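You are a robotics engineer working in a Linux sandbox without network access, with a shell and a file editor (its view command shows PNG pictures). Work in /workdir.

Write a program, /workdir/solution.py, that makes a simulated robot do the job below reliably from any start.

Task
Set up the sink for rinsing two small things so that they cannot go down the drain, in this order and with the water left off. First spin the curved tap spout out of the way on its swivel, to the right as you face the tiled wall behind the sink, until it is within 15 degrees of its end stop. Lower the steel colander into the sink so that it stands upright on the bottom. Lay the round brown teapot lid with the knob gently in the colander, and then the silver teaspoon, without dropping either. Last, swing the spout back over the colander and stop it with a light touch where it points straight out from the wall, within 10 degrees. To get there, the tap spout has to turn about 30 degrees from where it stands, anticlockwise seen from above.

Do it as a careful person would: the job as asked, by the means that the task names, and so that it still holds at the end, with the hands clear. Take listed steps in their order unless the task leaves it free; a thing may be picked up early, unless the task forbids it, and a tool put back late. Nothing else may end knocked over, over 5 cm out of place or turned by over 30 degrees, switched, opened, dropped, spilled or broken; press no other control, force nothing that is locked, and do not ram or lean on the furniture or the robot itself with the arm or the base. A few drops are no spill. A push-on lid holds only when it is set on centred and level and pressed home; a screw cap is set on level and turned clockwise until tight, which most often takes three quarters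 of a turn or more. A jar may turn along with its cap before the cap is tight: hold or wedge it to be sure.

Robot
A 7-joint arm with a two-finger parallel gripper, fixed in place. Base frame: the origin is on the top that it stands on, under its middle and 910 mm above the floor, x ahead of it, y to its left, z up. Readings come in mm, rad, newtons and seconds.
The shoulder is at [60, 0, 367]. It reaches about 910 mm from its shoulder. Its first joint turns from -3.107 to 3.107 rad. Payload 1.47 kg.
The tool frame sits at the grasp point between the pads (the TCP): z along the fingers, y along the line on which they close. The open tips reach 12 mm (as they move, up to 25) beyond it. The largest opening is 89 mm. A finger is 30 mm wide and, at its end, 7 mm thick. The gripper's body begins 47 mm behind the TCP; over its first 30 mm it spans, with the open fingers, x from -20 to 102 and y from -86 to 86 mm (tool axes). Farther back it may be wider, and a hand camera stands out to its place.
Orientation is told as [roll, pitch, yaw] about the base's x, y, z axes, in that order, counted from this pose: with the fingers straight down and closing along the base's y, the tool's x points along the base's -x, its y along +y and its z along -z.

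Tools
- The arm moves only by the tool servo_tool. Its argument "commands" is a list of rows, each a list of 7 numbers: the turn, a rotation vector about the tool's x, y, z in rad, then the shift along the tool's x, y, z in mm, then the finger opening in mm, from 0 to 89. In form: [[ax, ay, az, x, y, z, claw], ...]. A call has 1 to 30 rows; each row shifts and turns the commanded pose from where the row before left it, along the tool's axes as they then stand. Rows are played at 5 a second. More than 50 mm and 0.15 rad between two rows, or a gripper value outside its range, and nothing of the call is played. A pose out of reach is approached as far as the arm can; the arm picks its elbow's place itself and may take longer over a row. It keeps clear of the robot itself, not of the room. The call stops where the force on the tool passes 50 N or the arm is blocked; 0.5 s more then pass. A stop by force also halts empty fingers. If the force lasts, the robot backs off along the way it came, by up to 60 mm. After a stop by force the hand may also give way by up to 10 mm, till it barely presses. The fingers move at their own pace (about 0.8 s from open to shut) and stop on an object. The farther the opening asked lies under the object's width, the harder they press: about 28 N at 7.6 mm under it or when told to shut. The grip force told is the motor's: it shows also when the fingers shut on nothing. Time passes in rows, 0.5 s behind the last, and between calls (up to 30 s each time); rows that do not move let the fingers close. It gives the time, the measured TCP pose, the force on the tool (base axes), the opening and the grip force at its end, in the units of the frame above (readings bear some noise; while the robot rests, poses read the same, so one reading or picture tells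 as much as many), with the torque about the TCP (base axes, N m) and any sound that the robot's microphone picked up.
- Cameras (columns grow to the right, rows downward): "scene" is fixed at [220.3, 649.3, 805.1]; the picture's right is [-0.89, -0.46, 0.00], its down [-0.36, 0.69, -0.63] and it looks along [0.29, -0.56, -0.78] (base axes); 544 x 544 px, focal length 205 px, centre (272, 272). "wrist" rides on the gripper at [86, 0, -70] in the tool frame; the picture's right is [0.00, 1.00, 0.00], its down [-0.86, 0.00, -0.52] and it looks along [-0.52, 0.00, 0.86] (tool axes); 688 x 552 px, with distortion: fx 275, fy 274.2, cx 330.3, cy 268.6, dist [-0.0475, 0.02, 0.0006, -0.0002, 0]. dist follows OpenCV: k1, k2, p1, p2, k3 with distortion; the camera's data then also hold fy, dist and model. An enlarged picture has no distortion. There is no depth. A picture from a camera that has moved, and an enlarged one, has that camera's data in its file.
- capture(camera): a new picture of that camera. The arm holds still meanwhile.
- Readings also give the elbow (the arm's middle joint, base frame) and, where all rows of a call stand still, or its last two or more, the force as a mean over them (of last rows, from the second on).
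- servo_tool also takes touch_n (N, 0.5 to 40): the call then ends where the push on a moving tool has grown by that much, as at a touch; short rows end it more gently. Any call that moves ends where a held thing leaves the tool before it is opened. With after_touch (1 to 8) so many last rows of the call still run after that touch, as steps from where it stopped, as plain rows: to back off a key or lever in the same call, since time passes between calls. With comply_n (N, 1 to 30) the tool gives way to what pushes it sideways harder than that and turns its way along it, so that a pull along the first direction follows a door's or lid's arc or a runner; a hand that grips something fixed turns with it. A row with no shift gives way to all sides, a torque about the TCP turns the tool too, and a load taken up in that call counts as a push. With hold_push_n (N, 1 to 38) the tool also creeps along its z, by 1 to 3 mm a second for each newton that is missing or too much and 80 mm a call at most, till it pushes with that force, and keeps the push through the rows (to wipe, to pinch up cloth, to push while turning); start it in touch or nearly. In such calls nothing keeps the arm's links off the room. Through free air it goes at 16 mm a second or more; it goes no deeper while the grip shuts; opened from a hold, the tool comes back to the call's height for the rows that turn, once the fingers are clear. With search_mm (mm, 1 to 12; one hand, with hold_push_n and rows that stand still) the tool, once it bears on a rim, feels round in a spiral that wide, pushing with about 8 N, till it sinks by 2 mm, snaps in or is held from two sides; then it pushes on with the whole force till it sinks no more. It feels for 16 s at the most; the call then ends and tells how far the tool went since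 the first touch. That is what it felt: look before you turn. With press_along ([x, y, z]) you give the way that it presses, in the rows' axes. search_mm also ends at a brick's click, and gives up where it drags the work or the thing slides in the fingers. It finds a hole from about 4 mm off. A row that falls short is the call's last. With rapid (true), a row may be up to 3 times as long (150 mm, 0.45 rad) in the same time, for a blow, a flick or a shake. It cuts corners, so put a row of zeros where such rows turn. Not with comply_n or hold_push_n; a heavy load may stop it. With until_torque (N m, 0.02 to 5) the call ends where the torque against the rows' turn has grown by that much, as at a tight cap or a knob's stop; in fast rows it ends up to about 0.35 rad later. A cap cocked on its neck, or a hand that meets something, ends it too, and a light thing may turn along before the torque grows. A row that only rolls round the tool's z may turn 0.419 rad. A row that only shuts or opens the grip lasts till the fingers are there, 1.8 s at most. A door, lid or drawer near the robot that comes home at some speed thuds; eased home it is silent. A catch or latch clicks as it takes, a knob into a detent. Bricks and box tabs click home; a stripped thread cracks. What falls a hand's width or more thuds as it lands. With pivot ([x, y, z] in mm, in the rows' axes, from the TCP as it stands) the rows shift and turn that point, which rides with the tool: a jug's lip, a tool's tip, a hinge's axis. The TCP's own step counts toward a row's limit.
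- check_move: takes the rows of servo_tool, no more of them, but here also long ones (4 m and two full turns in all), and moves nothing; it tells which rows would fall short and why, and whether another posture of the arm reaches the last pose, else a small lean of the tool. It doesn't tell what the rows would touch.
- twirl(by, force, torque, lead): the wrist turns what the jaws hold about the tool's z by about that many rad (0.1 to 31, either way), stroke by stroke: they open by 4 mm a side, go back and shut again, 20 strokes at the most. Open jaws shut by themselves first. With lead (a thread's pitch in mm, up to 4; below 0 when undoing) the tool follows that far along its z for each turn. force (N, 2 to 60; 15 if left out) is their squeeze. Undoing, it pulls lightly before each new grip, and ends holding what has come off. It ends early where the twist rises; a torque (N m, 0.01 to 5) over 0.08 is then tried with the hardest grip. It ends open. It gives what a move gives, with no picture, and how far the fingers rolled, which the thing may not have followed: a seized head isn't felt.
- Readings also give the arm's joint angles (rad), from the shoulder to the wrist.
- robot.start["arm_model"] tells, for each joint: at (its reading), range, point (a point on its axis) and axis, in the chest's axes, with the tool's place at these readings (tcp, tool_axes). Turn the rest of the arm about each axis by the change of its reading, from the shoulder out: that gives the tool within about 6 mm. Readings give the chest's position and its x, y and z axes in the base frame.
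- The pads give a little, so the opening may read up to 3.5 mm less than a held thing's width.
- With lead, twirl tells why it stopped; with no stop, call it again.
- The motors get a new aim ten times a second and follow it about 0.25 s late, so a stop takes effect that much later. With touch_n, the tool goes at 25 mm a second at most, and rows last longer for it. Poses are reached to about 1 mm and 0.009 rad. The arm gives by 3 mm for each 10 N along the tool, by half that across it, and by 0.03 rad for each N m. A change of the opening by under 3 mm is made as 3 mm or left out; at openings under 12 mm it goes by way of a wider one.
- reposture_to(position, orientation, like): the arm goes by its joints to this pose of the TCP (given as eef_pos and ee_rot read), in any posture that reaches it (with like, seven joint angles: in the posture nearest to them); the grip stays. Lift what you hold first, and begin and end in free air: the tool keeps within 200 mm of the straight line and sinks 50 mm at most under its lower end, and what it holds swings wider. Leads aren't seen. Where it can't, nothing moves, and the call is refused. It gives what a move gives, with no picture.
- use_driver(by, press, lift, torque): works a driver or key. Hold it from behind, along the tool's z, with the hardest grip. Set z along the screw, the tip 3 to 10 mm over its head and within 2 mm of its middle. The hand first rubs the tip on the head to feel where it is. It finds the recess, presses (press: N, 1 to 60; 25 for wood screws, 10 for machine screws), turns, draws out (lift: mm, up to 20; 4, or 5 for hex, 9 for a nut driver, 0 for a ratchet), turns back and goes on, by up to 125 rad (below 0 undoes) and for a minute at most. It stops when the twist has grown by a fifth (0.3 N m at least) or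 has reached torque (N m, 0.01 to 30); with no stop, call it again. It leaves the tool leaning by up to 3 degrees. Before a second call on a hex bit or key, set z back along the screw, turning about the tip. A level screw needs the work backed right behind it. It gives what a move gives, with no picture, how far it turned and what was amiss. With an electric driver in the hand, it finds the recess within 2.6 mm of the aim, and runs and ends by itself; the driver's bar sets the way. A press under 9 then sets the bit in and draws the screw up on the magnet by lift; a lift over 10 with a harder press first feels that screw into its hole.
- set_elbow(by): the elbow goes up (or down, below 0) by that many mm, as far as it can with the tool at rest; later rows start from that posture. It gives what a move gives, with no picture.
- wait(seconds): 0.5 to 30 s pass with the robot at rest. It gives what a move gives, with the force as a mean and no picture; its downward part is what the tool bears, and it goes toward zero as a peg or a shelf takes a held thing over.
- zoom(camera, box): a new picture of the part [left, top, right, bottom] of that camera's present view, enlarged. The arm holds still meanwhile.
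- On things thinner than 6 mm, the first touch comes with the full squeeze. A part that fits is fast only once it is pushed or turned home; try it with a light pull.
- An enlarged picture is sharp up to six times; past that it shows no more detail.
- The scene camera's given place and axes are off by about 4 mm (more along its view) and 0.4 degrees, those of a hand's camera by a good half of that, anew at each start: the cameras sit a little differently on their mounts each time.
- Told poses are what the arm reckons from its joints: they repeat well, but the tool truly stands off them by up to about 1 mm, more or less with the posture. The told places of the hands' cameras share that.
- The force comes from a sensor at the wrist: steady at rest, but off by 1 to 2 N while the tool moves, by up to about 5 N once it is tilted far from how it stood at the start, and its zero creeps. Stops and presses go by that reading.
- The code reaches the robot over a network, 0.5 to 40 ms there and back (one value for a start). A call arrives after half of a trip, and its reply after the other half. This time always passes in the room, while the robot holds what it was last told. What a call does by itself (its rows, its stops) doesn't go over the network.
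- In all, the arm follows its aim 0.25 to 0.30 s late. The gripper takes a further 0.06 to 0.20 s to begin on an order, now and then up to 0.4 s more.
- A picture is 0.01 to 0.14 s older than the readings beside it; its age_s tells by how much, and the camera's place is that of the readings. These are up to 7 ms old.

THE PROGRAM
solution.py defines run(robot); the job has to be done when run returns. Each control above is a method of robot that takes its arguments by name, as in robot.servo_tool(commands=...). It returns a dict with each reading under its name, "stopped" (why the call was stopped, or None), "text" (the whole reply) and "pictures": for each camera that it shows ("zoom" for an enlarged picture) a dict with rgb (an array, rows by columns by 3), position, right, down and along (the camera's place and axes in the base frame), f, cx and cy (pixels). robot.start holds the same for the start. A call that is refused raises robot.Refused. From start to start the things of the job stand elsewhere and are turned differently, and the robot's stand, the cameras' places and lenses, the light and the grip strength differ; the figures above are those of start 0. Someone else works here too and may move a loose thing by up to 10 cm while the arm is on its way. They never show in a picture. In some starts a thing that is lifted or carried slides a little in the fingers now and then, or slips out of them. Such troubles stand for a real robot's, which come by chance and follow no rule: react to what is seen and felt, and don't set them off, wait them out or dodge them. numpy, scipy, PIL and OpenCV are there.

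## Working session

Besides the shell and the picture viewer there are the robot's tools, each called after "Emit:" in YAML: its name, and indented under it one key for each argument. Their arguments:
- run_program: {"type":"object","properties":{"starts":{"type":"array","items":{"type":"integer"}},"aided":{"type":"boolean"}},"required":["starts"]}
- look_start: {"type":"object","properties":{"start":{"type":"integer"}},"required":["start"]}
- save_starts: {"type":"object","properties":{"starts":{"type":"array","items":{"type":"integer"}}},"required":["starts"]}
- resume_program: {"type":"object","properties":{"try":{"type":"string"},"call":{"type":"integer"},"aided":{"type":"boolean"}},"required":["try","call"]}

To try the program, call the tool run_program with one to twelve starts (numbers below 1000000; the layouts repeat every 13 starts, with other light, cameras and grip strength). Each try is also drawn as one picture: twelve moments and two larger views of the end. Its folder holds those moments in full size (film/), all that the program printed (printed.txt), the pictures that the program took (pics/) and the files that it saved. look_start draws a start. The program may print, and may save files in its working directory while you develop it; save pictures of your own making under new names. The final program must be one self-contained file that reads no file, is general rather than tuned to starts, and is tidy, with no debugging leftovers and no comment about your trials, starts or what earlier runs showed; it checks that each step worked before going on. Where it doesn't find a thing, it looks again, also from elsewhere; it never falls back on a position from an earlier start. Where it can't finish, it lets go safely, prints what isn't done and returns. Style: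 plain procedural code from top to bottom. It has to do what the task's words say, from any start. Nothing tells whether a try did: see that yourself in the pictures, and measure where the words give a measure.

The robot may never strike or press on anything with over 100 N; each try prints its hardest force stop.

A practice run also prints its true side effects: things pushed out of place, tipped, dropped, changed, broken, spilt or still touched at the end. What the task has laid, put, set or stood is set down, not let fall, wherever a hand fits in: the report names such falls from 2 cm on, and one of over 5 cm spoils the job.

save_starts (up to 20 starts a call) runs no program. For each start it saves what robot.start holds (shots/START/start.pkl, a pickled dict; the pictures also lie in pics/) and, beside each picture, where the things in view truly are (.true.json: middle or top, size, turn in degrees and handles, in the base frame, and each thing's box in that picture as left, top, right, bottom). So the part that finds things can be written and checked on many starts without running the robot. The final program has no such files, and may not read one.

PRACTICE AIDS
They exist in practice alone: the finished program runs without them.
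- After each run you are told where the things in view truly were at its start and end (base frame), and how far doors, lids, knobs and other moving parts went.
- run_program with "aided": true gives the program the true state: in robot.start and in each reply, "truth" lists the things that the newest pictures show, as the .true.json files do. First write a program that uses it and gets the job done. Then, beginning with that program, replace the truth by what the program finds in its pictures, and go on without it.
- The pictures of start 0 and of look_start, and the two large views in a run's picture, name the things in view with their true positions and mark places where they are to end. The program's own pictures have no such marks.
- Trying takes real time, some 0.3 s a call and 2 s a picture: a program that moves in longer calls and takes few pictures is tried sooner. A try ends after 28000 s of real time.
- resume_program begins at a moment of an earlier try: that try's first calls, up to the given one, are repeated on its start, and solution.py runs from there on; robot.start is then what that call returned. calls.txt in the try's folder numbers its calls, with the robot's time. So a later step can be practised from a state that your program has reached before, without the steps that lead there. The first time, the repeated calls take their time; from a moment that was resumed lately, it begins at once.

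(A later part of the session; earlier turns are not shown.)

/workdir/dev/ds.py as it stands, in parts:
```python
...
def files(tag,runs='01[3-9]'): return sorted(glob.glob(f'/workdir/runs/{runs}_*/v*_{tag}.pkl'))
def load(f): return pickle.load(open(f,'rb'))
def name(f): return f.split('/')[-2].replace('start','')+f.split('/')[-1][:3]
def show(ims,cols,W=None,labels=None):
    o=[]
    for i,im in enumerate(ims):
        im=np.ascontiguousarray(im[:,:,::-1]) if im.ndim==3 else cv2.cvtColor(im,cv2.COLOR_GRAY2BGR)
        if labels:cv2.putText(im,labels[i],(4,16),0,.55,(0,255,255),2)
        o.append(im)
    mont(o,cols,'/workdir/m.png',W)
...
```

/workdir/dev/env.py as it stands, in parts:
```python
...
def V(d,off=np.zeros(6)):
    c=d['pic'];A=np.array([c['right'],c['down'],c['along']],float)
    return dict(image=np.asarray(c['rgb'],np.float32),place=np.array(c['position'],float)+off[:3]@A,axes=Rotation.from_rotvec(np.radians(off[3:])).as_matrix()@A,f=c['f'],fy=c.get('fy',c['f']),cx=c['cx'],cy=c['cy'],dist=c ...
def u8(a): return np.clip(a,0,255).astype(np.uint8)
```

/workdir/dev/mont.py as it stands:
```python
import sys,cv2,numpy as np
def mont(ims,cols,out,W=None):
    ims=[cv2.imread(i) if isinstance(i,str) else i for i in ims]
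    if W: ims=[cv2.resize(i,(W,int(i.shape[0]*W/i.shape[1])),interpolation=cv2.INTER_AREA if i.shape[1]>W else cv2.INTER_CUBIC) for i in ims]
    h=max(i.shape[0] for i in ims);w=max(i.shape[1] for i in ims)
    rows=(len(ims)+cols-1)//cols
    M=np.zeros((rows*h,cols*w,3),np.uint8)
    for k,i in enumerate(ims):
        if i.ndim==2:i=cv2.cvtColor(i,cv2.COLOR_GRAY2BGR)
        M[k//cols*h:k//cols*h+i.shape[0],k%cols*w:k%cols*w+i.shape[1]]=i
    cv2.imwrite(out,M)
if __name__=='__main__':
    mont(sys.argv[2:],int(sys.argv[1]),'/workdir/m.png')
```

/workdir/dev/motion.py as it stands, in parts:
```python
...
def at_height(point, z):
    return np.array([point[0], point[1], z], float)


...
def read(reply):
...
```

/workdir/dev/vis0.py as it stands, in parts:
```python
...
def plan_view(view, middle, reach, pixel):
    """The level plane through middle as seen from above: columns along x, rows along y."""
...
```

```bash
cd /workdir && ls . dev runs && cat dev/motion.py
```

```text
.:
dev
m.png
pics
runs
shots
solution.py
start0
tab.py

dev:
aided1.py
cam.py
ds.py
env.py
hook.py
kin.py
l.sh
lib0.py
mont.py
motion.py
ov.py
p.sh
plan.py
steps_a.py
t1.py
t2.py
t3.py
t4.py
t5.py
t6.py
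vis0.py

runs:
002_start1
003_start3
004_start3
005_start3
006_start3
007_start3
008_start3
009_start3
010_start3
011_start0
011_start7
012_start0
012_start7
013_start0
013_start11
014_start101
014_start102
014_start103
014_start104
014_start105
014_start106
014_start107
014_start109
014_start110
014_start112
"""Set up the sink for rinsing: spout aside, colander in, lid and spoon into it, spout back.

Lengths are in mm and angles in degrees. Everything is found with the hand's camera.
"""
import cv2
import numpy as np
from scipy.optimize import least_squares
from scipy.spatial.transform import Rotation

UP = np.array([0.0, 0.0, 1.0])
DOWN = np.diag([-1.0, 1.0, -1.0])       # tool axes with the fingers straight down
CAMERA = np.array([86.0, 0.0, -70.0])   # the hand's camera in the tool frame
SHOULDER = np.array([60.0, 0.0, 367.0])
WRIST_BACK = 247.0                      # from the TCP back to the wrist

SINK_DEPTH = 138.0
TAP_PIVOT = (9.0, -191.0)               # the spout's swivel, from the middle of the sink
SPOUT_ASIDE = 56.0                      # 0 is straight out from the wall, the end stop is at 60
RIM_RADIUS, RIM_HEIGHT = 118.0, 124.0   # the colander
LID_RADIUS = 43.0

arm = {}    # the latest readings, and the camera's measured offset on its mount
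sink = {}   # the sink's middle at counter height, and its turn


class Mishap(Exception):
    """A step did not go as planned."""


# Geometry

def turn(axis, angle):
    return Rotation.from_euler(axis, angle, degrees=True).as_matrix()


def heading(angle):
    return np.array([np.cos(np.radians(angle)), np.sin(np.radians(angle)), 0.0])


def at_height(point, z):
    return np.array([point[0], point[1], z], float)


def hand(yaw, pitch=0.0, roll=0.0):
    """Tool axes. At yaw 90 the camera is on the -y side; pitch points the fingers to that side."""
    return turn("z", yaw) @ DOWN @ turn("y", pitch) @ turn("x", roll)


def by_sink(x, y, z):
    """A point told from the sink's middle, with y away from the wall."""
    return sink["middle"] + turn("z", sink["yaw"]) @ [x, y, z]


def from_sink(point):
    return turn("z", -sink["yaw"]) @ (point - sink["middle"])


# Moving

def read(reply):
    arm["place"] = np.array(reply["eef_pos"], float)
    arm["axes"] = Rotation.from_euler("xyz", reply["ee_rot"]).as_matrix() @ DOWN
    arm["width"] = reply["gripper_width"]
    arm["force"] = np.array(reply["contact_force"], float)
    arm["elbow"] = reply["elbow"][2]
    return reply.get("stopped")


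def rows_through(poses, step):
    """Servo rows from the present pose through these poses, at most step mm each."""
    rows, place, axes = [], arm["place"], arm["axes"]
    for next_place, next_axes in poses:
        shift = next_place - place
        spin = Rotation.from_matrix(axes.T @ next_axes).as_rotvec()
        count = 1 + int(max(np.linalg.norm(shift) / step, np.linalg.norm(spin) / 0.13))
        for i in range(count):
            now = axes @ Rotation.from_rotvec(spin * i / count).as_matrix()
            rows.append([*(spin / count).tolist(), *(now.T @ shift / count).tolist(), arm["claw"]])
        place, axes = next_place, next_axes
    return rows


def check_hold():
    if arm["held"] and arm["width"] < 2.0:
        name, arm["held"] = arm["held"], None
        raise Mishap(f"the {name} slipped out of the fingers")


def keep_elbow_out(robot):
    """Keep the elbow out to the side, as a raised one would meet the wall cupboards."""
    wrist = arm["place"] - WRIST_BACK * arm["axes"][:, 2]
    change = SHOULDER[2] + 50 + 0.35 * (wrist[2] - SHOULDER[2]) - arm["elbow"]
    if not -25 < change < 60:
        read(robot.set_elbow(by=float(change)))
        check_hold()


def move(robot, place, axes=None, claw=None, step=40.0):
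    """Go straight to a pose through free air."""
    axes = arm["axes"] if axes is None else axes
    arm["claw"] = arm["claw"] if claw is None else float(claw)
    for _ in range(15):
        rows = rows_through([(place, axes)], step)
        stopped = read(robot.servo_tool(commands=rows[:8]))
        check_hold()
        if stopped:
            raise Mishap(f"the arm was stopped on its way: {stopped}")
        keep_elbow_out(robot)
        if len(rows) <= 8 and np.linalg.norm(place - arm["place"]) < 2.5:
            return
    raise Mishap("a pose is out of reach")


def feel(robot, poses, force, step=4.0):
    """Go slowly through the poses; tell whether a touch ended the move."""
    rows = rows_through(poses, step)
    for first in range(0, len(rows), 30):
        stopped = read(robot.servo_tool(commands=rows[first:first + 30], touch_n=force))
        check_hold()
        if stopped:
            return True
    return False


def feel_down(robot, z, force, step=3.0):
    return feel(robot, [(at_height(arm["place"], z), arm["axes"])], force, step)


def grip(robot, opening):
    arm["claw"], arm["held"] = float(opening), None
    read(robot.servo_tool(commands=[[0, 0, 0, 0, 0, 0, arm["claw"]]]))


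def take(robot, name, least, most):
    """Shut the fingers and check by their opening that they hold the thing."""
    opening = arm["claw"]
    grip(robot, 0)
    if not least < arm["width"] < most:
        grip(robot, opening)
        raise Mishap(f"the fingers missed the {name}")
    arm["held"] = name


def swing_elbow_out(robot):
    """Go by short joint steps, through an upright posture, to one with the elbow out to the left."""
    model, joints = robot.start["arm_model"], np.array(robot.start["joint angles"])
    for goal in ([joints[0], 0, -joints[0], 1.95, 0, 1.2, joints[6]],
                 [1.6, 0, -1.6, 1.95, 0, 1.2, 1.57],
                 [1.31, 1.18, -1.94, 2.04, 1.05, 1.69, 0.73]):
        for joints in np.linspace(joints, goal, 2 + int(np.abs(goal - joints).max() / 1.3))[1:]:
            place, axes = np.array(model["tcp"]), np.array(model["tool_axes"]).T
            for i in reversed(range(7)):
                spin = Rotation.from_rotvec(np.array(model["axis"][i]) * (joints[i] - model["at"][i])).as_matrix()
                place, axes = spin @ (place - model["point"][i]) + model["point"][i], spin @ axes
            if read(robot.reposture_to(position=(place + robot.start["chest position"]).tolist(),
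                                       orientation=Rotation.from_matrix(axes @ DOWN).as_euler("xyz").tolist(),
                                       like=joints.tolist())):
                raise Mishap("the arm was stopped while changing its posture")
```

```bash
cd /workdir && cat dev/steps_a.py && cat dev/hook.py
```

```text
def picture(robot,tag=''):
    return robot.snap(tag)

def look(robot, camera, axes, tag=''):
    move(robot, camera - axes @ CAMERA, axes, claw=89)
    return picture(robot,tag)

def look_by_sink(robot,x,y,z,yaw,pitch,tag=''):
    return look(robot,by_sink(x,y,z),hand(sink['yaw']+yaw,pitch),tag)

def find_sink(robot):
    T=look(robot,np.array([430,-330,330.]),hand(90,28),'sink')
    sink.update(middle=at_height(T['sink']['top'],0),yaw=0.)
    look_by_sink(robot,-130,60,250,20,15,'sink')
    look_by_sink(robot,80,60,260,160,15,'sink')

def find_spout(robot):
    look_by_sink(robot,-10,25,300,100,45,'spout')
    return look_by_sink(robot,-105,-5,290,125,50,'spoutb')['tap spout']['now']

def fork(angle, back=0.0):
    axes = hand(sink["yaw"] + 104 + 0.65 * angle, 50)
    return by_sink(*TAP_PIVOT, 179) + 102 * heading(sink["yaw"] + 90 + angle) - back * axes[:, 2], axes

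def set_spout(robot, goal, slack):
    angle = find_spout(robot)
    if abs(angle - goal) <= slack:
        return True
    move(robot, *fork(angle, 70), claw=36)
    if feel(robot, [fork(angle)], 4, step=8):
        raise Mishap("the fingers met the spout")
    end = goal + 4.5 * np.sign(goal - angle)
    feel(robot, [fork(a) for a in np.linspace(angle, end, 2 + int(abs(end - angle) / 4))[1:]], 4, step=12)
    move(robot, *fork(goal))
    move(robot, *fork(goal, 70), step=20)
    return False

def rim_grasp(middle, side):
    return at_height(middle, 117) + 111 * heading(side), hand(side + 90, 0, -20)

def cramped(middle, side):
    place, axes = rim_grasp(middle, side)
    return np.linalg.norm((place - WRIST_BACK * axes[:, 2] - SHOULDER)[:2])

def set_colander(robot):
    T=look_by_sink(robot,0,10,220,90,25,'insink')
    o=T['colander']
    if o['centre'][2]<-60 and o['tilt']<6:return True
    if o['tilt']>6 or abs(o['centre'][2]-63)>5:look_by_sink(robot,-230,70,300,60,35,'counter');raise RuntimeError('colander lies badly')
    look_by_sink(robot,-230,70,300,60,35,'counter')
    o=look_by_sink(robot,-370,70,320,45,35,'colander')['colander']
    for k in range(5):
        m=at_height(o['centre'],0);h=(o['yaw']+90)%180-90
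        near=cramped(m,h+45)<222
        p,R=rim_grasp(m,h+(-45 if near else 45))
        b=40 if near else 65
        move(robot,p-b*R[:,2],R,claw=40);o=picture(robot,'colhover')['colander']
        if np.linalg.norm(at_height(o['centre'],0)-m)>5:
            move(robot,at_height(arm['place'],190));continue
        if feel(robot,[(p,R)],4,8):raise Mishap('touched the colander')
        take(robot,'colander',3,20);picture(robot,'colgrip')
        if not near:break
        d=np.zeros(3)
        while cramped(m+d,h+45)<240:d+=2*heading(sink['yaw']-45)
        move(robot,p+8*UP,step=8);feel(robot,[(p+8*UP+d,R)],4,8);feel_down(robot,108,3);grip(robot,30)
        move(robot,arm['place']-40*R[:,2],step=15)
        o=look_by_sink(robot,-370,70,320,45,35,'colander')['colander']
    move(robot,p+20*UP,step=10)
    q,R=rim_grasp(by_sink(-2,0,0),sink['yaw']+45)
    s=from_sink(p)
    move(robot,by_sink(s[0]+10,max(s[1],115),173),R,step=20);picture(robot,'colheld')
    move(robot,by_sink(-20,115,173),step=25);move(robot,at_height(q,173),step=25);picture(robot,'colover')
    move(robot,at_height(q,15),step=15)
    feel_down(robot,-40,3);picture(robot,'coldown')
    arm['held']=None
    move(robot,arm['place']+5*R[:,1],claw=20);grip(robot,20)
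    move(robot,arm['place']-60*R[:,2],step=12);move(robot,at_height(arm['place'],110))
    return False

def inside(T,name):
    return np.linalg.norm(at_height(T[name]['centre'],0)-at_height(T['colander']['centre'],0))<80 and T[name]['centre'][2]<-50

def lay_lid(robot):
    T=look_by_sink(robot,0,10,200,90,25,'lidin');m=at_height(T['colander']['centre'],0)
    if inside(T,'teapot lid'):return True
    o=look_by_sink(robot,-220,20,240,45,22,'lid')['teapot lid'];R=hand(-70)
    if o['tilt']>10 or abs(o['centre'][2]-20)>6:raise RuntimeError('lid lies badly')
    for k in range(3):
        l=at_height(o['centre'],0)
        move(robot,at_height(l,100),R,claw=44);o=picture(robot,'lidhover')['teapot lid']
        if np.linalg.norm(at_height(o['centre'],0)-l)<4:break
    move(robot,at_height(l,66));feel_down(robot,48.5,2)
    take(robot,'teapot lid',12,26);picture(robot,'lidgrip')
    move(robot,at_height(l,70),step=10);picture(robot,'lidheld')
    q=m+[26,0,0]
    move(robot,at_height(m,70),hand(0),step=25);move(robot,at_height(q,-45),step=25);picture(robot,'lidover')
    feel_down(robot,-80,2);picture(robot,'liddown');grip(robot,34);move(robot,at_height(q,100),step=25)
    return False

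def lay_spoon(robot):
    T=look_by_sink(robot,0,10,200,90,25,'spoonin');m=at_height(T['colander']['centre'],0)
    if inside(T,'teaspoon'):
        look_by_sink(robot,-20,0,110,90,25,'spoonin');move(robot,by_sink(-20,60,150));return True
    o=look_by_sink(robot,-190,130,250,90,25,'spoon')['teaspoon']
    if o['tilt']>10 or abs(o['centre'][2]-7)>6:raise RuntimeError('spoon lies badly')
    for k in range(3):
        s=at_height(o['centre'],0);p=s-8*heading(o['yaw']);R=hand(o['yaw']%180);mid=(s-p)@R[:,0]
        move(robot,at_height(p,85),R,claw=26);o=picture(robot,'spoonhover')['teaspoon']
        if np.linalg.norm(at_height(o['centre'],0)-s)<4:break
    move(robot,at_height(p,38));feel_down(robot,15,2);move(robot,arm['place']+2*UP)
    take(robot,'teaspoon',3,14);picture(robot,'spoongrip')
    move(robot,at_height(p,50),step=10);picture(robot,'spoonheld')
    R=hand(90,15);q=m+[-36,0,0]+(15-5-mid)*heading(-90)
    move(robot,at_height(q,55),R,step=25);move(robot,at_height(q,-50),step=25);picture(robot,'spoonover')
    feel_down(robot,-95,1.5);picture(robot,'spoondown');grip(robot,16);picture(robot,'spoonfree');move(robot,at_height(q,100),step=20)
    return False

def run(robot):
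    arm.update(claw=89.0, held=None);read(robot.start)
    swing_elbow_out(robot);find_sink(robot)
    for step,args in ((set_spout,(SPOUT_ASIDE,6)),(set_colander,()),(lay_lid,()),(lay_spoon,()),(set_spout,(0,4))):
        for k in range(4):
            try:
                if step(robot,*args):break
            except Mishap as e:
                print('MISHAP',e,arm['place'])
                robot.wait(seconds=1);picture(robot,'mishap')
                if arm['held']:return
                move(robot,at_height(arm['place'],max(arm['place'][2],150)))
            except RuntimeError as e:print(e);return
        else:print('gave up');return
    look(robot,np.array([430,-330,330.]),hand(90,28),'end')

import pickle,sys
class Spy:
    def __init__(s,robot):
        s.r=robot;s.start=robot.start;s.Refused=robot.Refused;s.log=open('log.txt','w');s.T={};s.n=0;s.k=0
    def say(s,*a):print(*a,file=s.log,flush=True)
    def __getattr__(s,name):
        f=getattr(s.r,name)
        def g(**k):
            r=f(**k);s.k+=1
            if 'elbow' in r and name not in('capture','zoom'):
                s.say(s.k,name[:5],len(k.get('commands','')),'t',r['time'],r['eef_pos'],'el',round(r['elbow'][2]),'q',np.round(r['joint angles'],1)[3:],'F',r['contact_force'],'w',r['gripper_width'],('STOP '+r['stopped'][:110]) if r.get('stopped') else '')
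                x=[t for t in r['text'].split('\n') if t.split(':')[0] not in('time','eef_pos','ee_rot','contact_force','wrist_torque','gripper_width','gripper_force','joint angles','elbow','chest position','chest axes','stopped','stops so far') and not t.startswith(('joints allow','stopped in','hardest press'))]
                if x:s.say('    NOTE',' | '.join(x)[:300])
            if name in('capture','zoom'):
                t=r.get('truth',[]);t=t.get('things',t) if isinstance(t,dict) else t
                if isinstance(t,dict):t=sum([v if isinstance(v,list) else [v] for v in t.values()],[])
                T={o['name']:o for o in t};s.T.update(T);s.n+=1
                fr=sys._getframe(1);st=[]
                while fr and fr.f_code.co_name!='run':st.append(fr.f_code.co_name);fr=fr.f_back
                tag=s.tag or '-'.join(x for x in st[::-1] if x not in('picture','look','look_by_sink','snap'));s.tag=''
                pic=r['pictures']['zoom' if name=='zoom' else k['camera']]
                pickle.dump(dict(pic=pic,truth=T,all=dict(s.T),p=arm['place'],R=arm['axes'],w=arm['width'],offset=arm.get('offset'),sink=dict(sink)),open(f"v{s.n:02d}_{tag}.pkl",'wb'))
                s.say(s.k,' SNAP',s.n,tag,*[f"{k[-5:]}{o['centre'] if 'now' not in o else ''} {o.get('now',o.get('yaw'))}/{o.get('tilt','')}" for k,o in T.items() if k in('tap spout','colander','teapot lid','teaspoon')])
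            return r
        return g
    tag=''
    def snap(s,tag):
        s.tag=tag;s.capture(camera='wrist');return s.T
_run=run
def run(robot):_run(Spy(robot))
```

```bash
cd /workdir && cat dev/vis0.py dev/t6.py dev/env.py dev/ds.py dev/l.sh; cat dev/plan.py
```

```text
# Seeing

def project(view, points):
    """Pixel columns and rows of points, and whether the camera sees them past the gripper's body."""
    x, y, z = np.moveaxis((points - view["place"]) @ view["axes"].T, -1, 0)
    ahead = np.maximum(z, 1.0)
    x, y = x / ahead, y / ahead
    k1, k2, p1, p2, k3 = view["dist"]
    r = np.minimum(x * x + y * y, 4.0)
    radial = 1 + r * (k1 + r * (k2 + r * k3))
    u = view["cx"] + view["f"] * (x * radial + 2 * p1 * x * y + p2 * (r + 2 * x * x))
    v = view["cy"] + view["fy"] * (y * radial + 2 * p2 * x * y + p1 * (r + 2 * y * y))
    return u, v, (z > 1) & (y < 0.66) & (u > 2) & (u < view["image"].shape[1] - 3) & (v > 2)


def plan_view(view, middle, reach, pixel):
    """The level plane through middle as seen from above: columns along x, rows along y."""
    steps = pixel * np.arange(-int(reach / pixel), int(reach / pixel) + 1)
    points = middle + np.stack([*np.meshgrid(steps, steps), np.zeros((len(steps),) * 2)], -1)
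    u, v, seen = project(view, points)
    image = cv2.remap(view["image"], u.astype(np.float32), v.astype(np.float32), cv2.INTER_LINEAR,
                      borderMode=cv2.BORDER_REPLICATE)
    return image, seen, points


def edge_field(image, contrast):
    """Edge directions as doubled-angle vectors, of length near 1 where the slope passes contrast."""
    smooth = cv2.GaussianBlur(image, (0, 0), 1.0)
    gx, gy = cv2.Sobel(smooth, -1, 1, 0, scale=1 / 8), cv2.Sobel(smooth, -1, 0, 1, scale=1 / 8)
    xx, yy, xy = (gx * gx).mean(-1), (gy * gy).mean(-1), (gx * gy).mean(-1)
    return np.dstack([yy - xx, -2 * xy]) / (xx + yy + contrast ** 2)[..., None]


def ring(radius, half_x=0.0, half_y=0.0):
    """The outline of a circle, or of a rectangle with corners of that radius, as complex numbers."""
    around = np.exp(1j * np.radians(np.arange(2.5, 365, 5)))
    return radius * around + half_x * np.sign(around.real) + 1j * half_y * np.sign(around.imag)


def outline_kernel(lines, pixel):
    """What edge_field shows along these polylines, each point with the same weight."""
    half = int(max(np.abs(line).max() for line in lines) / pixel) + 2
    kernel, total = np.zeros((2 * half + 1,) * 2, complex), 0
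    for line in lines:
        length = np.r_[0, np.cumsum(np.abs(np.diff(line)))]
        points = np.interp(np.arange(0, length[-1], pixel / 2), length, line) / pixel
        way = np.gradient(points)
        cells = np.round(points.imag).astype(int) + half, np.round(points.real).astype(int) + half
        np.add.at(kernel, cells, (way / np.abs(way)) ** 2)
        total += len(points)
    return np.dstack([kernel.real, kernel.imag]).astype(np.float32) / total


def correlate(field, kernel):
    return cv2.matchTemplate(field, kernel, cv2.TM_CCORR)


def peak(scores, middle, pixel):
    """The best score of a map centred on middle, and its place to a fraction of a pixel."""
    row, column = np.unravel_index(scores.argmax(), scores.shape)
    best = scores[row, column]
    around = cv2.getRectSubPix(scores, (3, 3), (float(column), float(row)))
    fine = [(b - a) / max(2 * (2 * best - a - b), 1e-6) for a, _, b in (around[1], around[:, 1])]
    return float(best), middle + pixel * np.r_[np.add((column, row), fine) - len(scores) // 2, 0]


def match_outline(view, lines, middle, reach, pixel, yaws=(0.0,), contrast=4.0):
    """Score, place and yaw at which a level outline fits best, within reach of middle."""
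    kernels = [outline_kernel([line * np.exp(1j * np.radians(yaw)) for line in lines], pixel) for yaw in yaws]
    image, seen, _ = plan_view(view, middle, reach + pixel * (len(kernels[0]) // 2), pixel)
    field = edge_field(image, contrast) * seen[..., None]
    return max(((*peak(correlate(field, kernel), middle, pixel), yaw) for kernel, yaw in zip(kernels, yaws)),
               key=lambda fit: fit[0])

from env import *
import time
exec(open('/workdir/dev/vis0.py').read())
OPEN=[ring(55,109,93)];DRAIN=[ring(58),ring(41)]
for f in files('sink'):
    d=load(f);c=np.array(d['all']['sink']['top'],float);v=V(d);t=time.time()
    s0,p0,y0=match_outline(v,OPEN,np.array([430,-380,0.]),250,3,range(-30,31,3))
    s1,p1,y1=match_outline(v,OPEN,p0,8,1.5,y0+np.arange(-3,3.1,.25))
    s2,p2,_=match_outline(v,DRAIN,at_height(p1,-138),25,1.5)
    print(name(f),f'{s0:.2f}',(p0-c)[:2],y0,f'{s1:.2f}',(p1-c)[:2],y1,f'{s2:.2f}',(p2-c)[:2],f'{time.time()-t:.2f}')
import sys;sys.path.insert(0,'/workdir/dev')
from ds import *
exec(open('/workdir/dev/motion.py').read())
np.set_printoptions(precision=1,suppress=True,linewidth=170)
def V(d,off=np.zeros(6)):
    c=d['pic'];A=np.array([c['right'],c['down'],c['along']],float)
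    return dict(image=np.asarray(c['rgb'],np.float32),place=np.array(c['position'],float)+off[:3]@A,axes=Rotation.from_rotvec(np.radians(off[3:])).as_matrix()@A,f=c['f'],fy=c.get('fy',c['f']),cx=c['cx'],cy=c['cy'],dist=c.get('dist',[0]*5))
def u8(a): return np.clip(a,0,255).astype(np.uint8)
import pickle,glob,cv2,numpy as np,sys
sys.path.insert(0,'/workdir/dev')
from mont import mont
def files(tag,runs='01[3-9]'): return sorted(glob.glob(f'/workdir/runs/{runs}_*/v*_{tag}.pkl'))
def load(f): return pickle.load(open(f,'rb'))
def name(f): return f.split('/')[-2].replace('start','')+f.split('/')[-1][:3]
def show(ims,cols,W=None,labels=None):
    o=[]
    for i,im in enumerate(ims):
        im=np.ascontiguousarray(im[:,:,::-1]) if im.ndim==3 else cv2.cvtColor(im,cv2.COLOR_GRAY2BGR)
        if labels:cv2.putText(im,labels[i],(4,16),0,.55,(0,255,255),2)
        o.append(im)
    mont(o,cols,'/workdir/m.png',W)
if __name__=='__main__':
    fs=sum([sorted(glob.glob('/workdir/runs/'+a)) for a in sys.argv[3:]],[])
    show([load(f)['pic']['rgb'] for f in fs],int(sys.argv[1]),int(sys.argv[2]),[name(f) for f in fs])
grep -v TEXT $1/log.txt | sed 's/\.0\b//g; s/the commanded pose.*//; s/tap spou\[[^]]*\]/sp/; s/  */ /g' | cut -c1-190
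from kin import *
from lib0 import ori,Rz,Rx,Ry,R0
np.set_printoptions(precision=2,suppress=True,linewidth=160)
LIM=np.array(M['range'])
def balls(q):
    p,a,t,R=chain(q);o=[]
    def seg(A,B,r,n=4): o.extend([(*(A+(B-A)*s),r) for s in np.linspace(0,1,n)])
    w=p[4];k=w-a[4]*342.5
    seg(p[1],p[3],75)
    seg(p[3],k+a[4]*60,62,3);seg(k+a[4]*60,w-a[4]*150,52,5)
    seg(w-a[4]*150,w-a[5]*60,46,6)
    seg(w-a[5]*60,w+a[5]*40,48,4)
    top=p[6]-a[6]*97
    seg(w+a[5]*30,top,52,3);seg(top,p[6]+a[6]*70,44,5)
    o.append((*(t+R@[86,0,-70]),25))
    return np.array(o)
def clear(q,dx=0):
    b=balls(q)
    cup=np.hypot(np.maximum(b[:,1]+328,0),np.maximum(450-b[:,2],0))-b[:,3]
    h=[np.sqrt((b[:,0]-x-dx)**2+np.maximum(b[:,1]+284,0)**2+np.maximum(470-b[:,2],0)**2)-b[:,3]-6 for x in (2,-75,807,885)]
    pole=np.hypot(b[:,0]+190,b[:,1]-76)-b[:,3]-35
    return round(cup.min()),round(np.min(h)),round(pole.min())
def ik(p,R,q0,j3=0.,n=200):
    q=np.array(q0,float)
    for i in range(n):
        P,A,t,Rt=chain(q)
        J=np.vstack([np.cross(A,t-P).T/300,A.T])
        e=np.r_[(p-t)/300,Ro.from_matrix(R@Rt.T).as_rotvec()]
        if j3 is not None: J=np.vstack([J,[0,0,1,0,0,0,0]]);e=np.r_[e,j3-q[2]]
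        if np.abs(e).max()<1e-4:return q
        d=J.T@np.linalg.solve(J@J.T+1e-4*np.eye(len(e)),e);q+=d*min(1,.2/np.abs(d).max())
    return None
def show(tag,p,R,q0,j3=0.):
    q=ik(np.array(p,float),R,q0,j3)
    if q is None:print(tag,'none');return
    print(tag,q,'el',chain(q)[0][3].round(),'w',chain(q)[0][4].round(),clear(q),'LIM' if ((q<LIM[:,0])|(q>LIM[:,1])).any() else '');return q
if __name__=='__main__':
    print(clear([-0.764, 0.541, 0.12, 1.943, -1.796, 0.831, 2.363]))
    for i in range(20):print(clear(pickle.load(open(f'/workdir/shots/{i}/start.pkl','rb'))['joint angles']),end='')
    print()
    q0=[-.9,.3,0,2,0,.8,.5]
    for lid in [(241,-480),(225,-430),(230,-380),(220,-520)]:
        for t in (0,10,20,30):
            show(f'lid{lid} {t}',[*lid,73],ori(105,t),q0)
        for j3 in (-.4,-.8,-1.2,.4,.8,1.2):show(f'lid{lid} j3={j3}',[*lid,73],ori(105,0),q0,j3)
    for a in (0,25,58):
        for yaw in (90,110,125):
          for t in (45,60,75):
            show(f'tap {a} yaw{yaw} t{t}',[482-105*np.sin(a/57.3),-596+105*np.cos(a/57.3),168],ori(yaw,t),[-.9,.3,0,2,0,-.5,0])
def swivel(P):
    s,e,w=P[1],P[3],P[4];u=(w-s)/np.linalg.norm(w-s)
    left=np.cross([0,0,1],u);left/=np.linalg.norm(left);up=np.cross(u,left)
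    return np.arctan2((e-s)@left,(e-s)@up)
def iks(p,R,q0,sw,n=200):
    q=np.array(q0,float);sw=np.radians(sw)
    for i in range(n):
        P,A,t,Rt=chain(q);s0=swivel(P)
        g=[(swivel(chain(q+1e-4*np.eye(7)[k])[0])-s0)/1e-4 if k<4 else 0 for k in range(7)]
        J=np.vstack([np.cross(A,t-P).T/300,A.T,g])
        e=np.r_[(p-t)/300,Ro.from_matrix(R@Rt.T).as_rotvec(),sw-s0]
        if np.abs(e).max()<1e-4:return q
        d=J.T@np.linalg.solve(J@J.T+1e-4*np.eye(len(e)),e);q+=d*min(1,.2/np.abs(d).max())
def sh(tag,p,R,sw,q0=(.3,1.2,-1.4,2.2,1.3,1,-.7)):
    q=iks(np.array(p,float),R,q0,sw)
    if q is None:print(tag,'none');return
    print(tag,sw,q,'el',chain(q)[0][3].round(),'w',chain(q)[0][4].round(),clear(q),'LIM' if ((q<LIM[:,0])|(q>LIM[:,1])).any() else '');return q
def jpath(a,b):
    a=np.array(a);b=np.array(b);Q=[a+(b-a)*s for s in np.linspace(0,1,25)]
    T=np.array([chain(q)[2] for q in Q])
    return np.min([clear(q) for q in Q],0),T.min(0).round(),T.max(0).round()
```

```bash
cd /workdir && ls runs/014_start101 && python3 dev/ds.py 3 1800 '014_start101/v0[1-3]*' '014_start106/v0[1-3]*' && python3 -c "
import pickle
d=pickle.load(open('runs/014_start101/v01_sink.pkl','rb'))
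print({k:v for k,v in d['pic'].items() if k!='rgb'})
for k,v in d['all'].items(): print(v)
"
```

```text
calls.txt
film
film.png
log.txt
pics
printed.txt
solution.py
v01_sink.pkl
v02_sink.pkl
v03_sink.pkl
v04_spout.pkl
v05_spoutb.pkl
v06_spout.pkl
v07_spoutb.pkl
v08_insink.pkl
v09_counter.pkl
v10_colander.pkl
v11_colhover.pkl
v12_colgrip.pkl
v13_colheld.pkl
v14_colover.pkl
v15_coldown.pkl
v16_insink.pkl
v17_lidin.pkl
v18_lid.pkl
v19_lidhover.pkl
v20_lidgrip.pkl
v21_lidheld.pkl
v22_lidover.pkl
v23_liddown.pkl
v24_lidin.pkl
v25_spoonin.pkl
v26_spoon.pkl
v27_spoonhover.pkl
v28_spoongrip.pkl
v29_spoonheld.pkl
v30_spoonover.pkl
v31_spoondown.pkl
v32_spoonfree.pkl
v33_spoonin.pkl
v34_spoonin.pkl
v35_spout.pkl
v36_spoutb.pkl
v37_spout.pkl
v38_spoutb.pkl
v39_end.pkl
{'position': array([ 431.6, -328.3,  329.8]), 'right': array([-1.    , -0.0011, -0.0013]), 'down': array([-0.0012,  0.9983,  0.0585]), 'along': array([ 0.0012,  0.0585, -0.9983]), 'f': 275.0, 'cx': 330.3, 'cy': 268.6, 'fy': 274.2, 'dist': array([-0.0475,  0.02  ,  0.0006, -0.0002,  0.    ]), 'model': 'radial', 'age_s': 0.05}
{'name': 'tap spout', 'centre': [464.0, -558.0, 161.0], 'handles': [[458.0, -545.0, 203.0]], 'moves': 'turns', 'axis': [0.0, 0.0, 1.0], 'pivot': [482.0, -596.0, 55.0], 'now': 25.0, 'shut_open': [8.0, 60.0]}
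{'name': 'colander', 'centre': [20.0, -360.0, 63.0], 'size': [300.0, 236.0, 125.0], 'yaw': 180.0, 'tilt': 0, 'foot_top_z': [0.0, 125.0], 'handles': [[-127.0, -360.0, 121.0], [167.0, -360.0, 121.0]]}
{'name': 'sink', 'top': [473.0, -405.0, -138.0], 'size': [240.0, 220.0], 'yaw': 180.0}
{'name': 'teapot lid', 'centre': [238.0, -443.0, 20.0], 'size': [86.0, 86.0, 40.0], 'yaw': -106.0, 'tilt': 0, 'foot_top_z': [0.0, 40.0], 'handles': [[238.0, -443.0, 36.0]]}
{'name': 'teaspoon', 'centre': [319.0, -184.0, 7.0], 'size': [140.0, 29.0, 14.0], 'yaw': 0.0, 'tilt': 0, 'foot_top_z': [0.0, 14.0], 'handles': [[300.0, -184.0, 7.0]]}
{'name': 'spray cap', 'centre': [331.0, -594.0, 100.0], 'size': [29.0, 29.0, 26.0], 'yaw': 180.0, 'tilt': 0, 'foot_top_z': [87.0, 113.0]}
{'name': 'cold tap handle', 'centre': [423.0, -597.0, 56.0], 'handles': [[387.0, -599.0, 85.0]], 'moves': 'turns', 'axis': [0.0, 0.0, -1.0], 'pivot': [431.0, -596.0, 30.0], 'now': -0.0, 'shut_open': [0.0, 75.0]}
{'name': 'small pump spray', 'centre': [331.0, -594.0, 52.0], 'size': [36.0, 36.0, 85.0], 'yaw': 180.0, 'tilt': 0, 'foot_top_z': [10.0, 95.0]}
{'name': 'hot tap handle', 'centre': [540.0, -596.0, 56.0], 'handles': [[576.0, -596.0, 85.0]], 'moves': 'turns', 'axis': [0.0, 0.0, 1.0], 'pivot': [533.0, -596.0, 30.0], 'now': 0.0, 'shut_open': [0.0, 75.0]}
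{'name': 'red moose mug', 'centre': [313.0, -591.0, 35.0], 'size': [113.0, 83.0, 63.0], 'yaw': 180.0, 'tilt': 0, 'foot_top_z': [4.0, 67.0]}
{'name': 'cutlery cup', 'centre': [705.0, -515.0, 89.0], 'size': [87.0, 88.0, 121.0], 'yaw': 180.0, 'tilt': 0, 'foot_top_z': [28.0, 149.0]}
{'name': 'dish rack', 'centre': [802.0, -383.0, 49.0], 'size': [274.0, 347.0, 89.0], 'yaw': 180.0, 'tilt': 0, 'foot_top_z': [5.0, 94.0], 'handles': [[670.0, -382.0, 60.0], [934.0, -382.0, 60.0]]}
{'name': 'soap dispenser', 'centre': [192.0, -588.0, 62.0], 'size': [72.0, 72.0, 124.0], 'yaw': 180.0, 'tilt': 0, 'foot_top_z': [0.0, 124.0]}
```

View /workdir/m.png

```text
read_image /workdir/m.png failed: ret.returncode=1, ret.stderr=b'convert: the picture is 5400x2888 pixels; each side may be at most 4096\n'
```

```bash
cd /workdir && cat dev/mont.py; python3 dev/ds.py 3 620 '014_start101/v0[1-3]*' '014_start106/v0[1-3]*'
```

```text
import sys,cv2,numpy as np
def mont(ims,cols,out,W=None):
    ims=[cv2.imread(i) if isinstance(i,str) else i for i in ims]
    if W: ims=[cv2.resize(i,(W,int(i.shape[0]*W/i.shape[1])),interpolation=cv2.INTER_AREA if i.shape[1]>W else cv2.INTER_CUBIC) for i in ims]
    h=max(i.shape[0] for i in ims);w=max(i.shape[1] for i in ims)
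    rows=(len(ims)+cols-1)//cols
    M=np.zeros((rows*h,cols*w,3),np.uint8)
    for k,i in enumerate(ims):
        if i.ndim==2:i=cv2.cvtColor(i,cv2.COLOR_GRAY2BGR)
        M[k//cols*h:k//cols*h+i.shape[0],k%cols*w:k%cols*w+i.shape[1]]=i
    cv2.imwrite(out,M)
if __name__=='__main__':
    mont(sys.argv[2:],int(sys.argv[1]),'/workdir/m.png')
```

View /workdir/m.png

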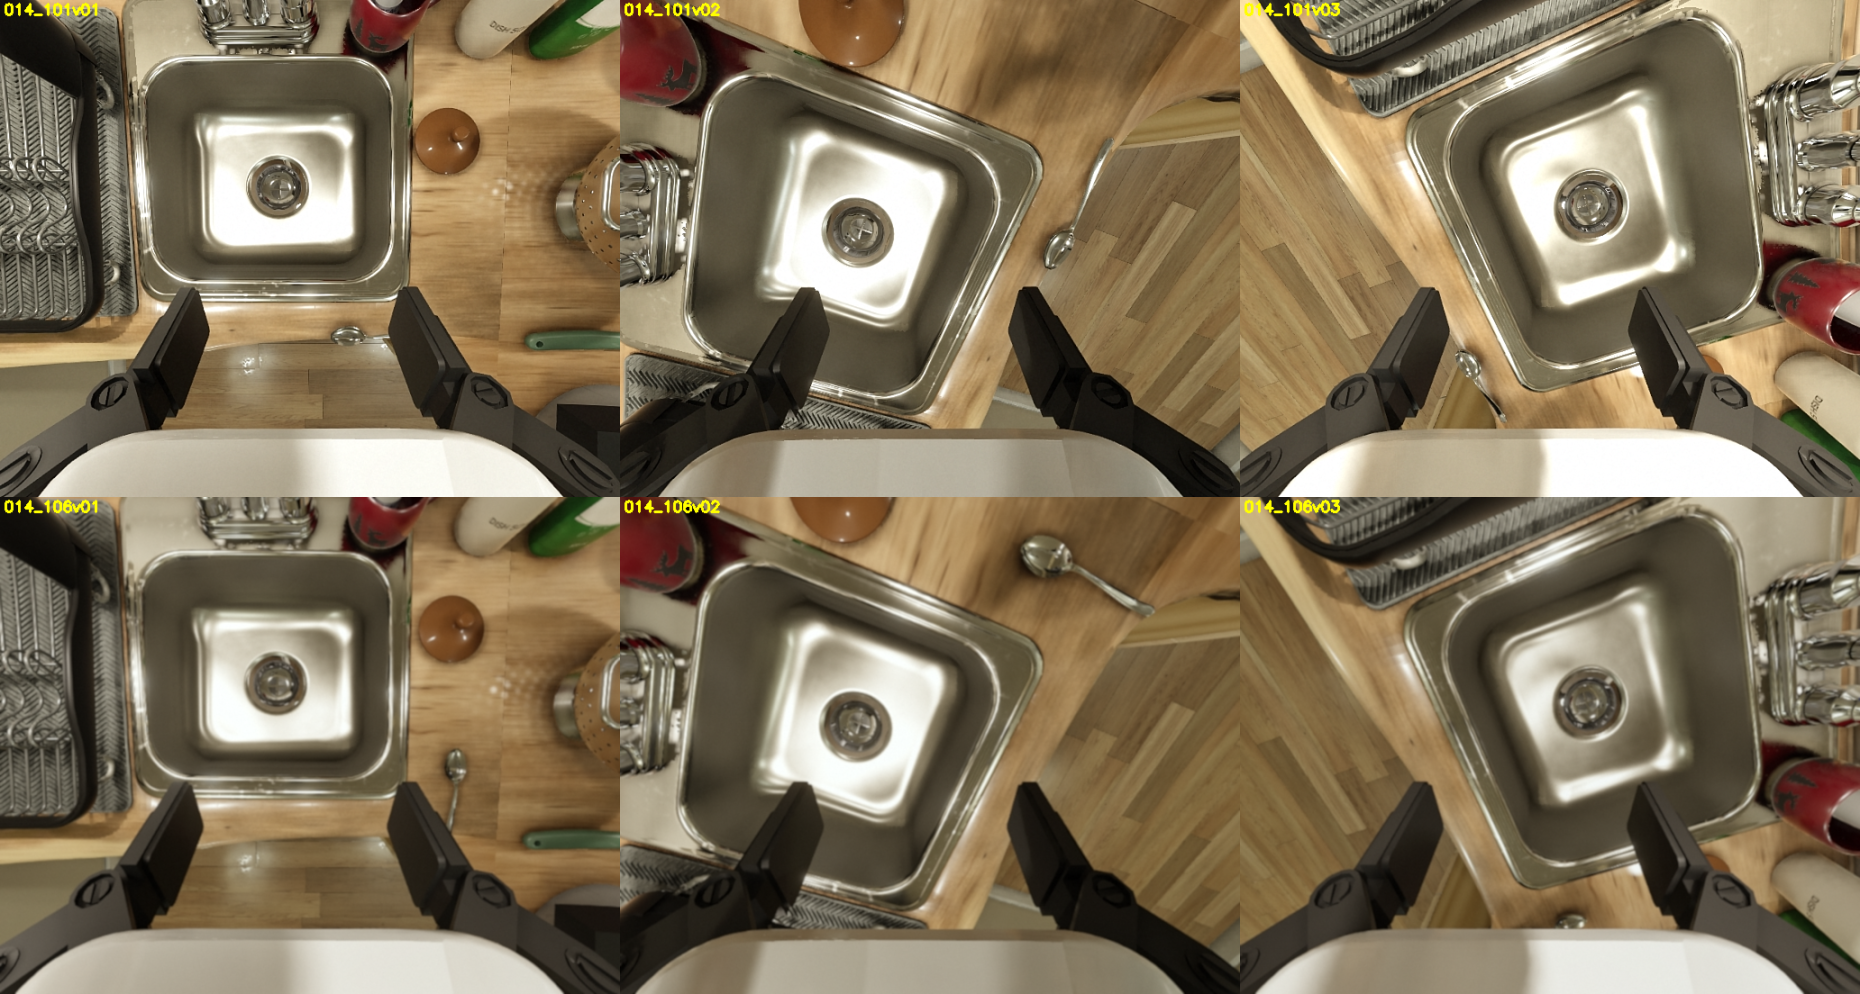

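```bash
cd /workdir/dev && cat > t7.py <<'E'
from env import *
exec(open('/workdir/dev/vis0.py').read())
acc={}
for f in files('sink'):
    d=load(f);c=np.array(d['all']['sink']['top'],float);v=V(d);k=name(f)[-1]
    if k=='1':print(name(f),d['R'].T@(d['pic']['position']-d['p']),d['pic']['f'],d['pic']['cx'],d['pic']['cy'],d['pic']['dist'])
    im,seen,_=plan_view(v,at_height(c,0),230,.75)
    acc.setdefault(k,[]).append(im)
show([u8(np.mean(a,0)) for a in acc.values()],3)
E
python3 t7.py
```

```text
013_0v01 [ 85.    0.4 -70.5] 275.0 330.3 268.6 [-0.  0.  0. -0.  0.]
013_11v01 [ 86.5   0.2 -70. ] 275.0 330.3 268.6 [-0.  0.  0. -0.  0.]
014_101v01 [ 85.    0.1 -70.3] 275.0 330.3 268.6 [-0.  0.  0. -0.  0.]
014_102v01 [ 85.8   0.7 -70.4] 275.0 330.3 268.6 [-0.  0.  0. -0.  0.]
014_103v01 [ 85.9  -0.7 -70.3] 275.0 330.3 268.6 [-0.  0.  0. -0.  0.]
014_104v01 [ 85.7  -0.6 -70. ] 275.0 330.3 268.6 [-0.  0.  0. -0.  0.]
014_105v01 [ 85.    0.1 -70.3] 275.0 330.3 268.6 [-0.  0.  0. -0.  0.]
014_106v01 [ 85.    0.7 -70.8] 275.0 330.3 268.6 [-0.  0.  0. -0.  0.]
014_107v01 [ 86.4  -0.5 -69.9] 275.0 330.3 268.6 [-0.  0.  0. -0.  0.]
014_109v01 [ 85.1  -0.5 -70.5] 275.0 330.3 268.6 [-0.  0.  0. -0.  0.]
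014_110v01 [ 86.1  -0.5 -70. ] 275.0 330.3 268.6 [-0.  0.  0. -0.  0.]
014_112v01 [ 85.6   0.7 -70.4] 275.0 330.3 268.6 [-0.  0.  0. -0.  0.]
```

View /workdir/m.png

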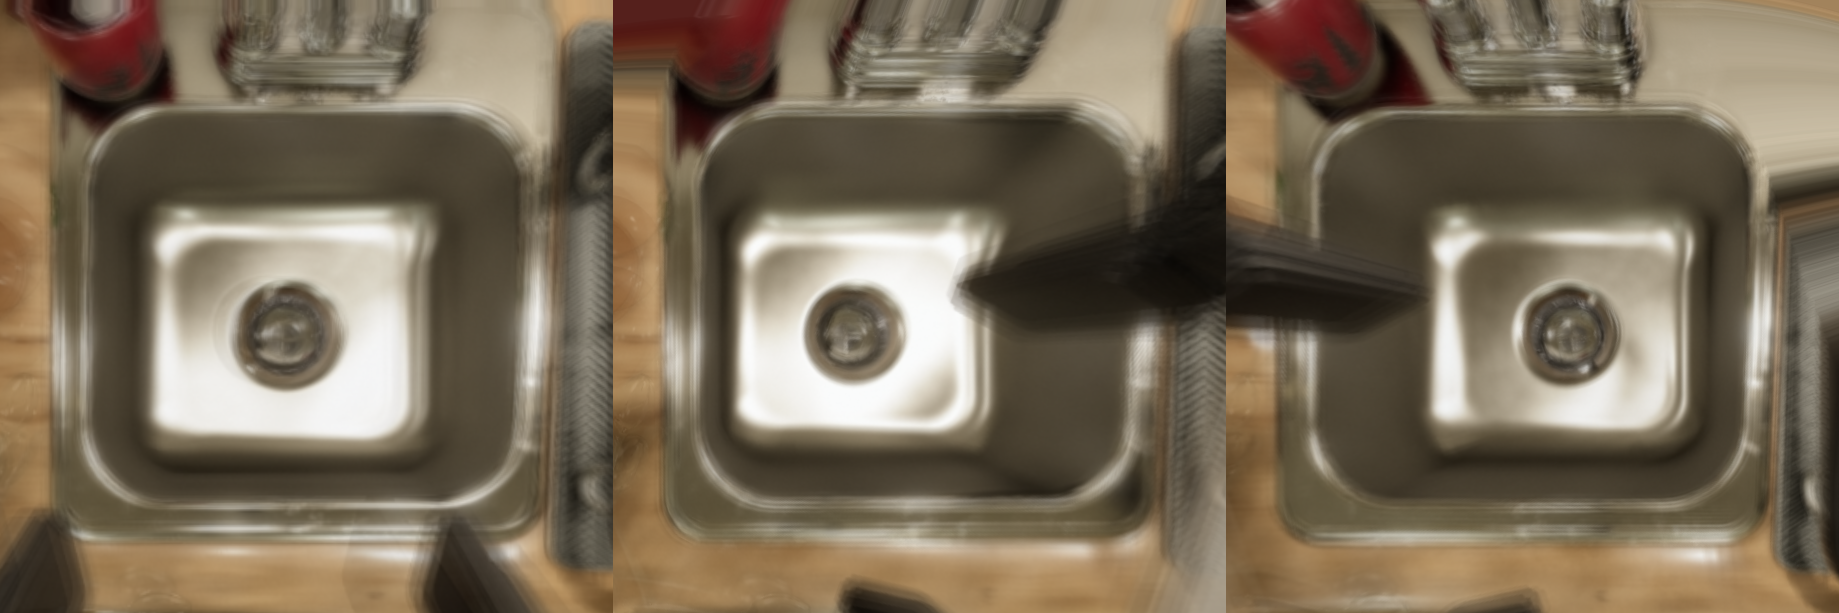

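```bash
cd /workdir && python3 dev/ds.py 4 470 '014_start101/v*_lid*' '014_start103/v*_lid.pkl' '014_start104/v*_lid.pkl' '014_start103/v*_lidhover.pkl' '014_start104/v*_lidhover.pkl' 
```

```text
(no output)
```

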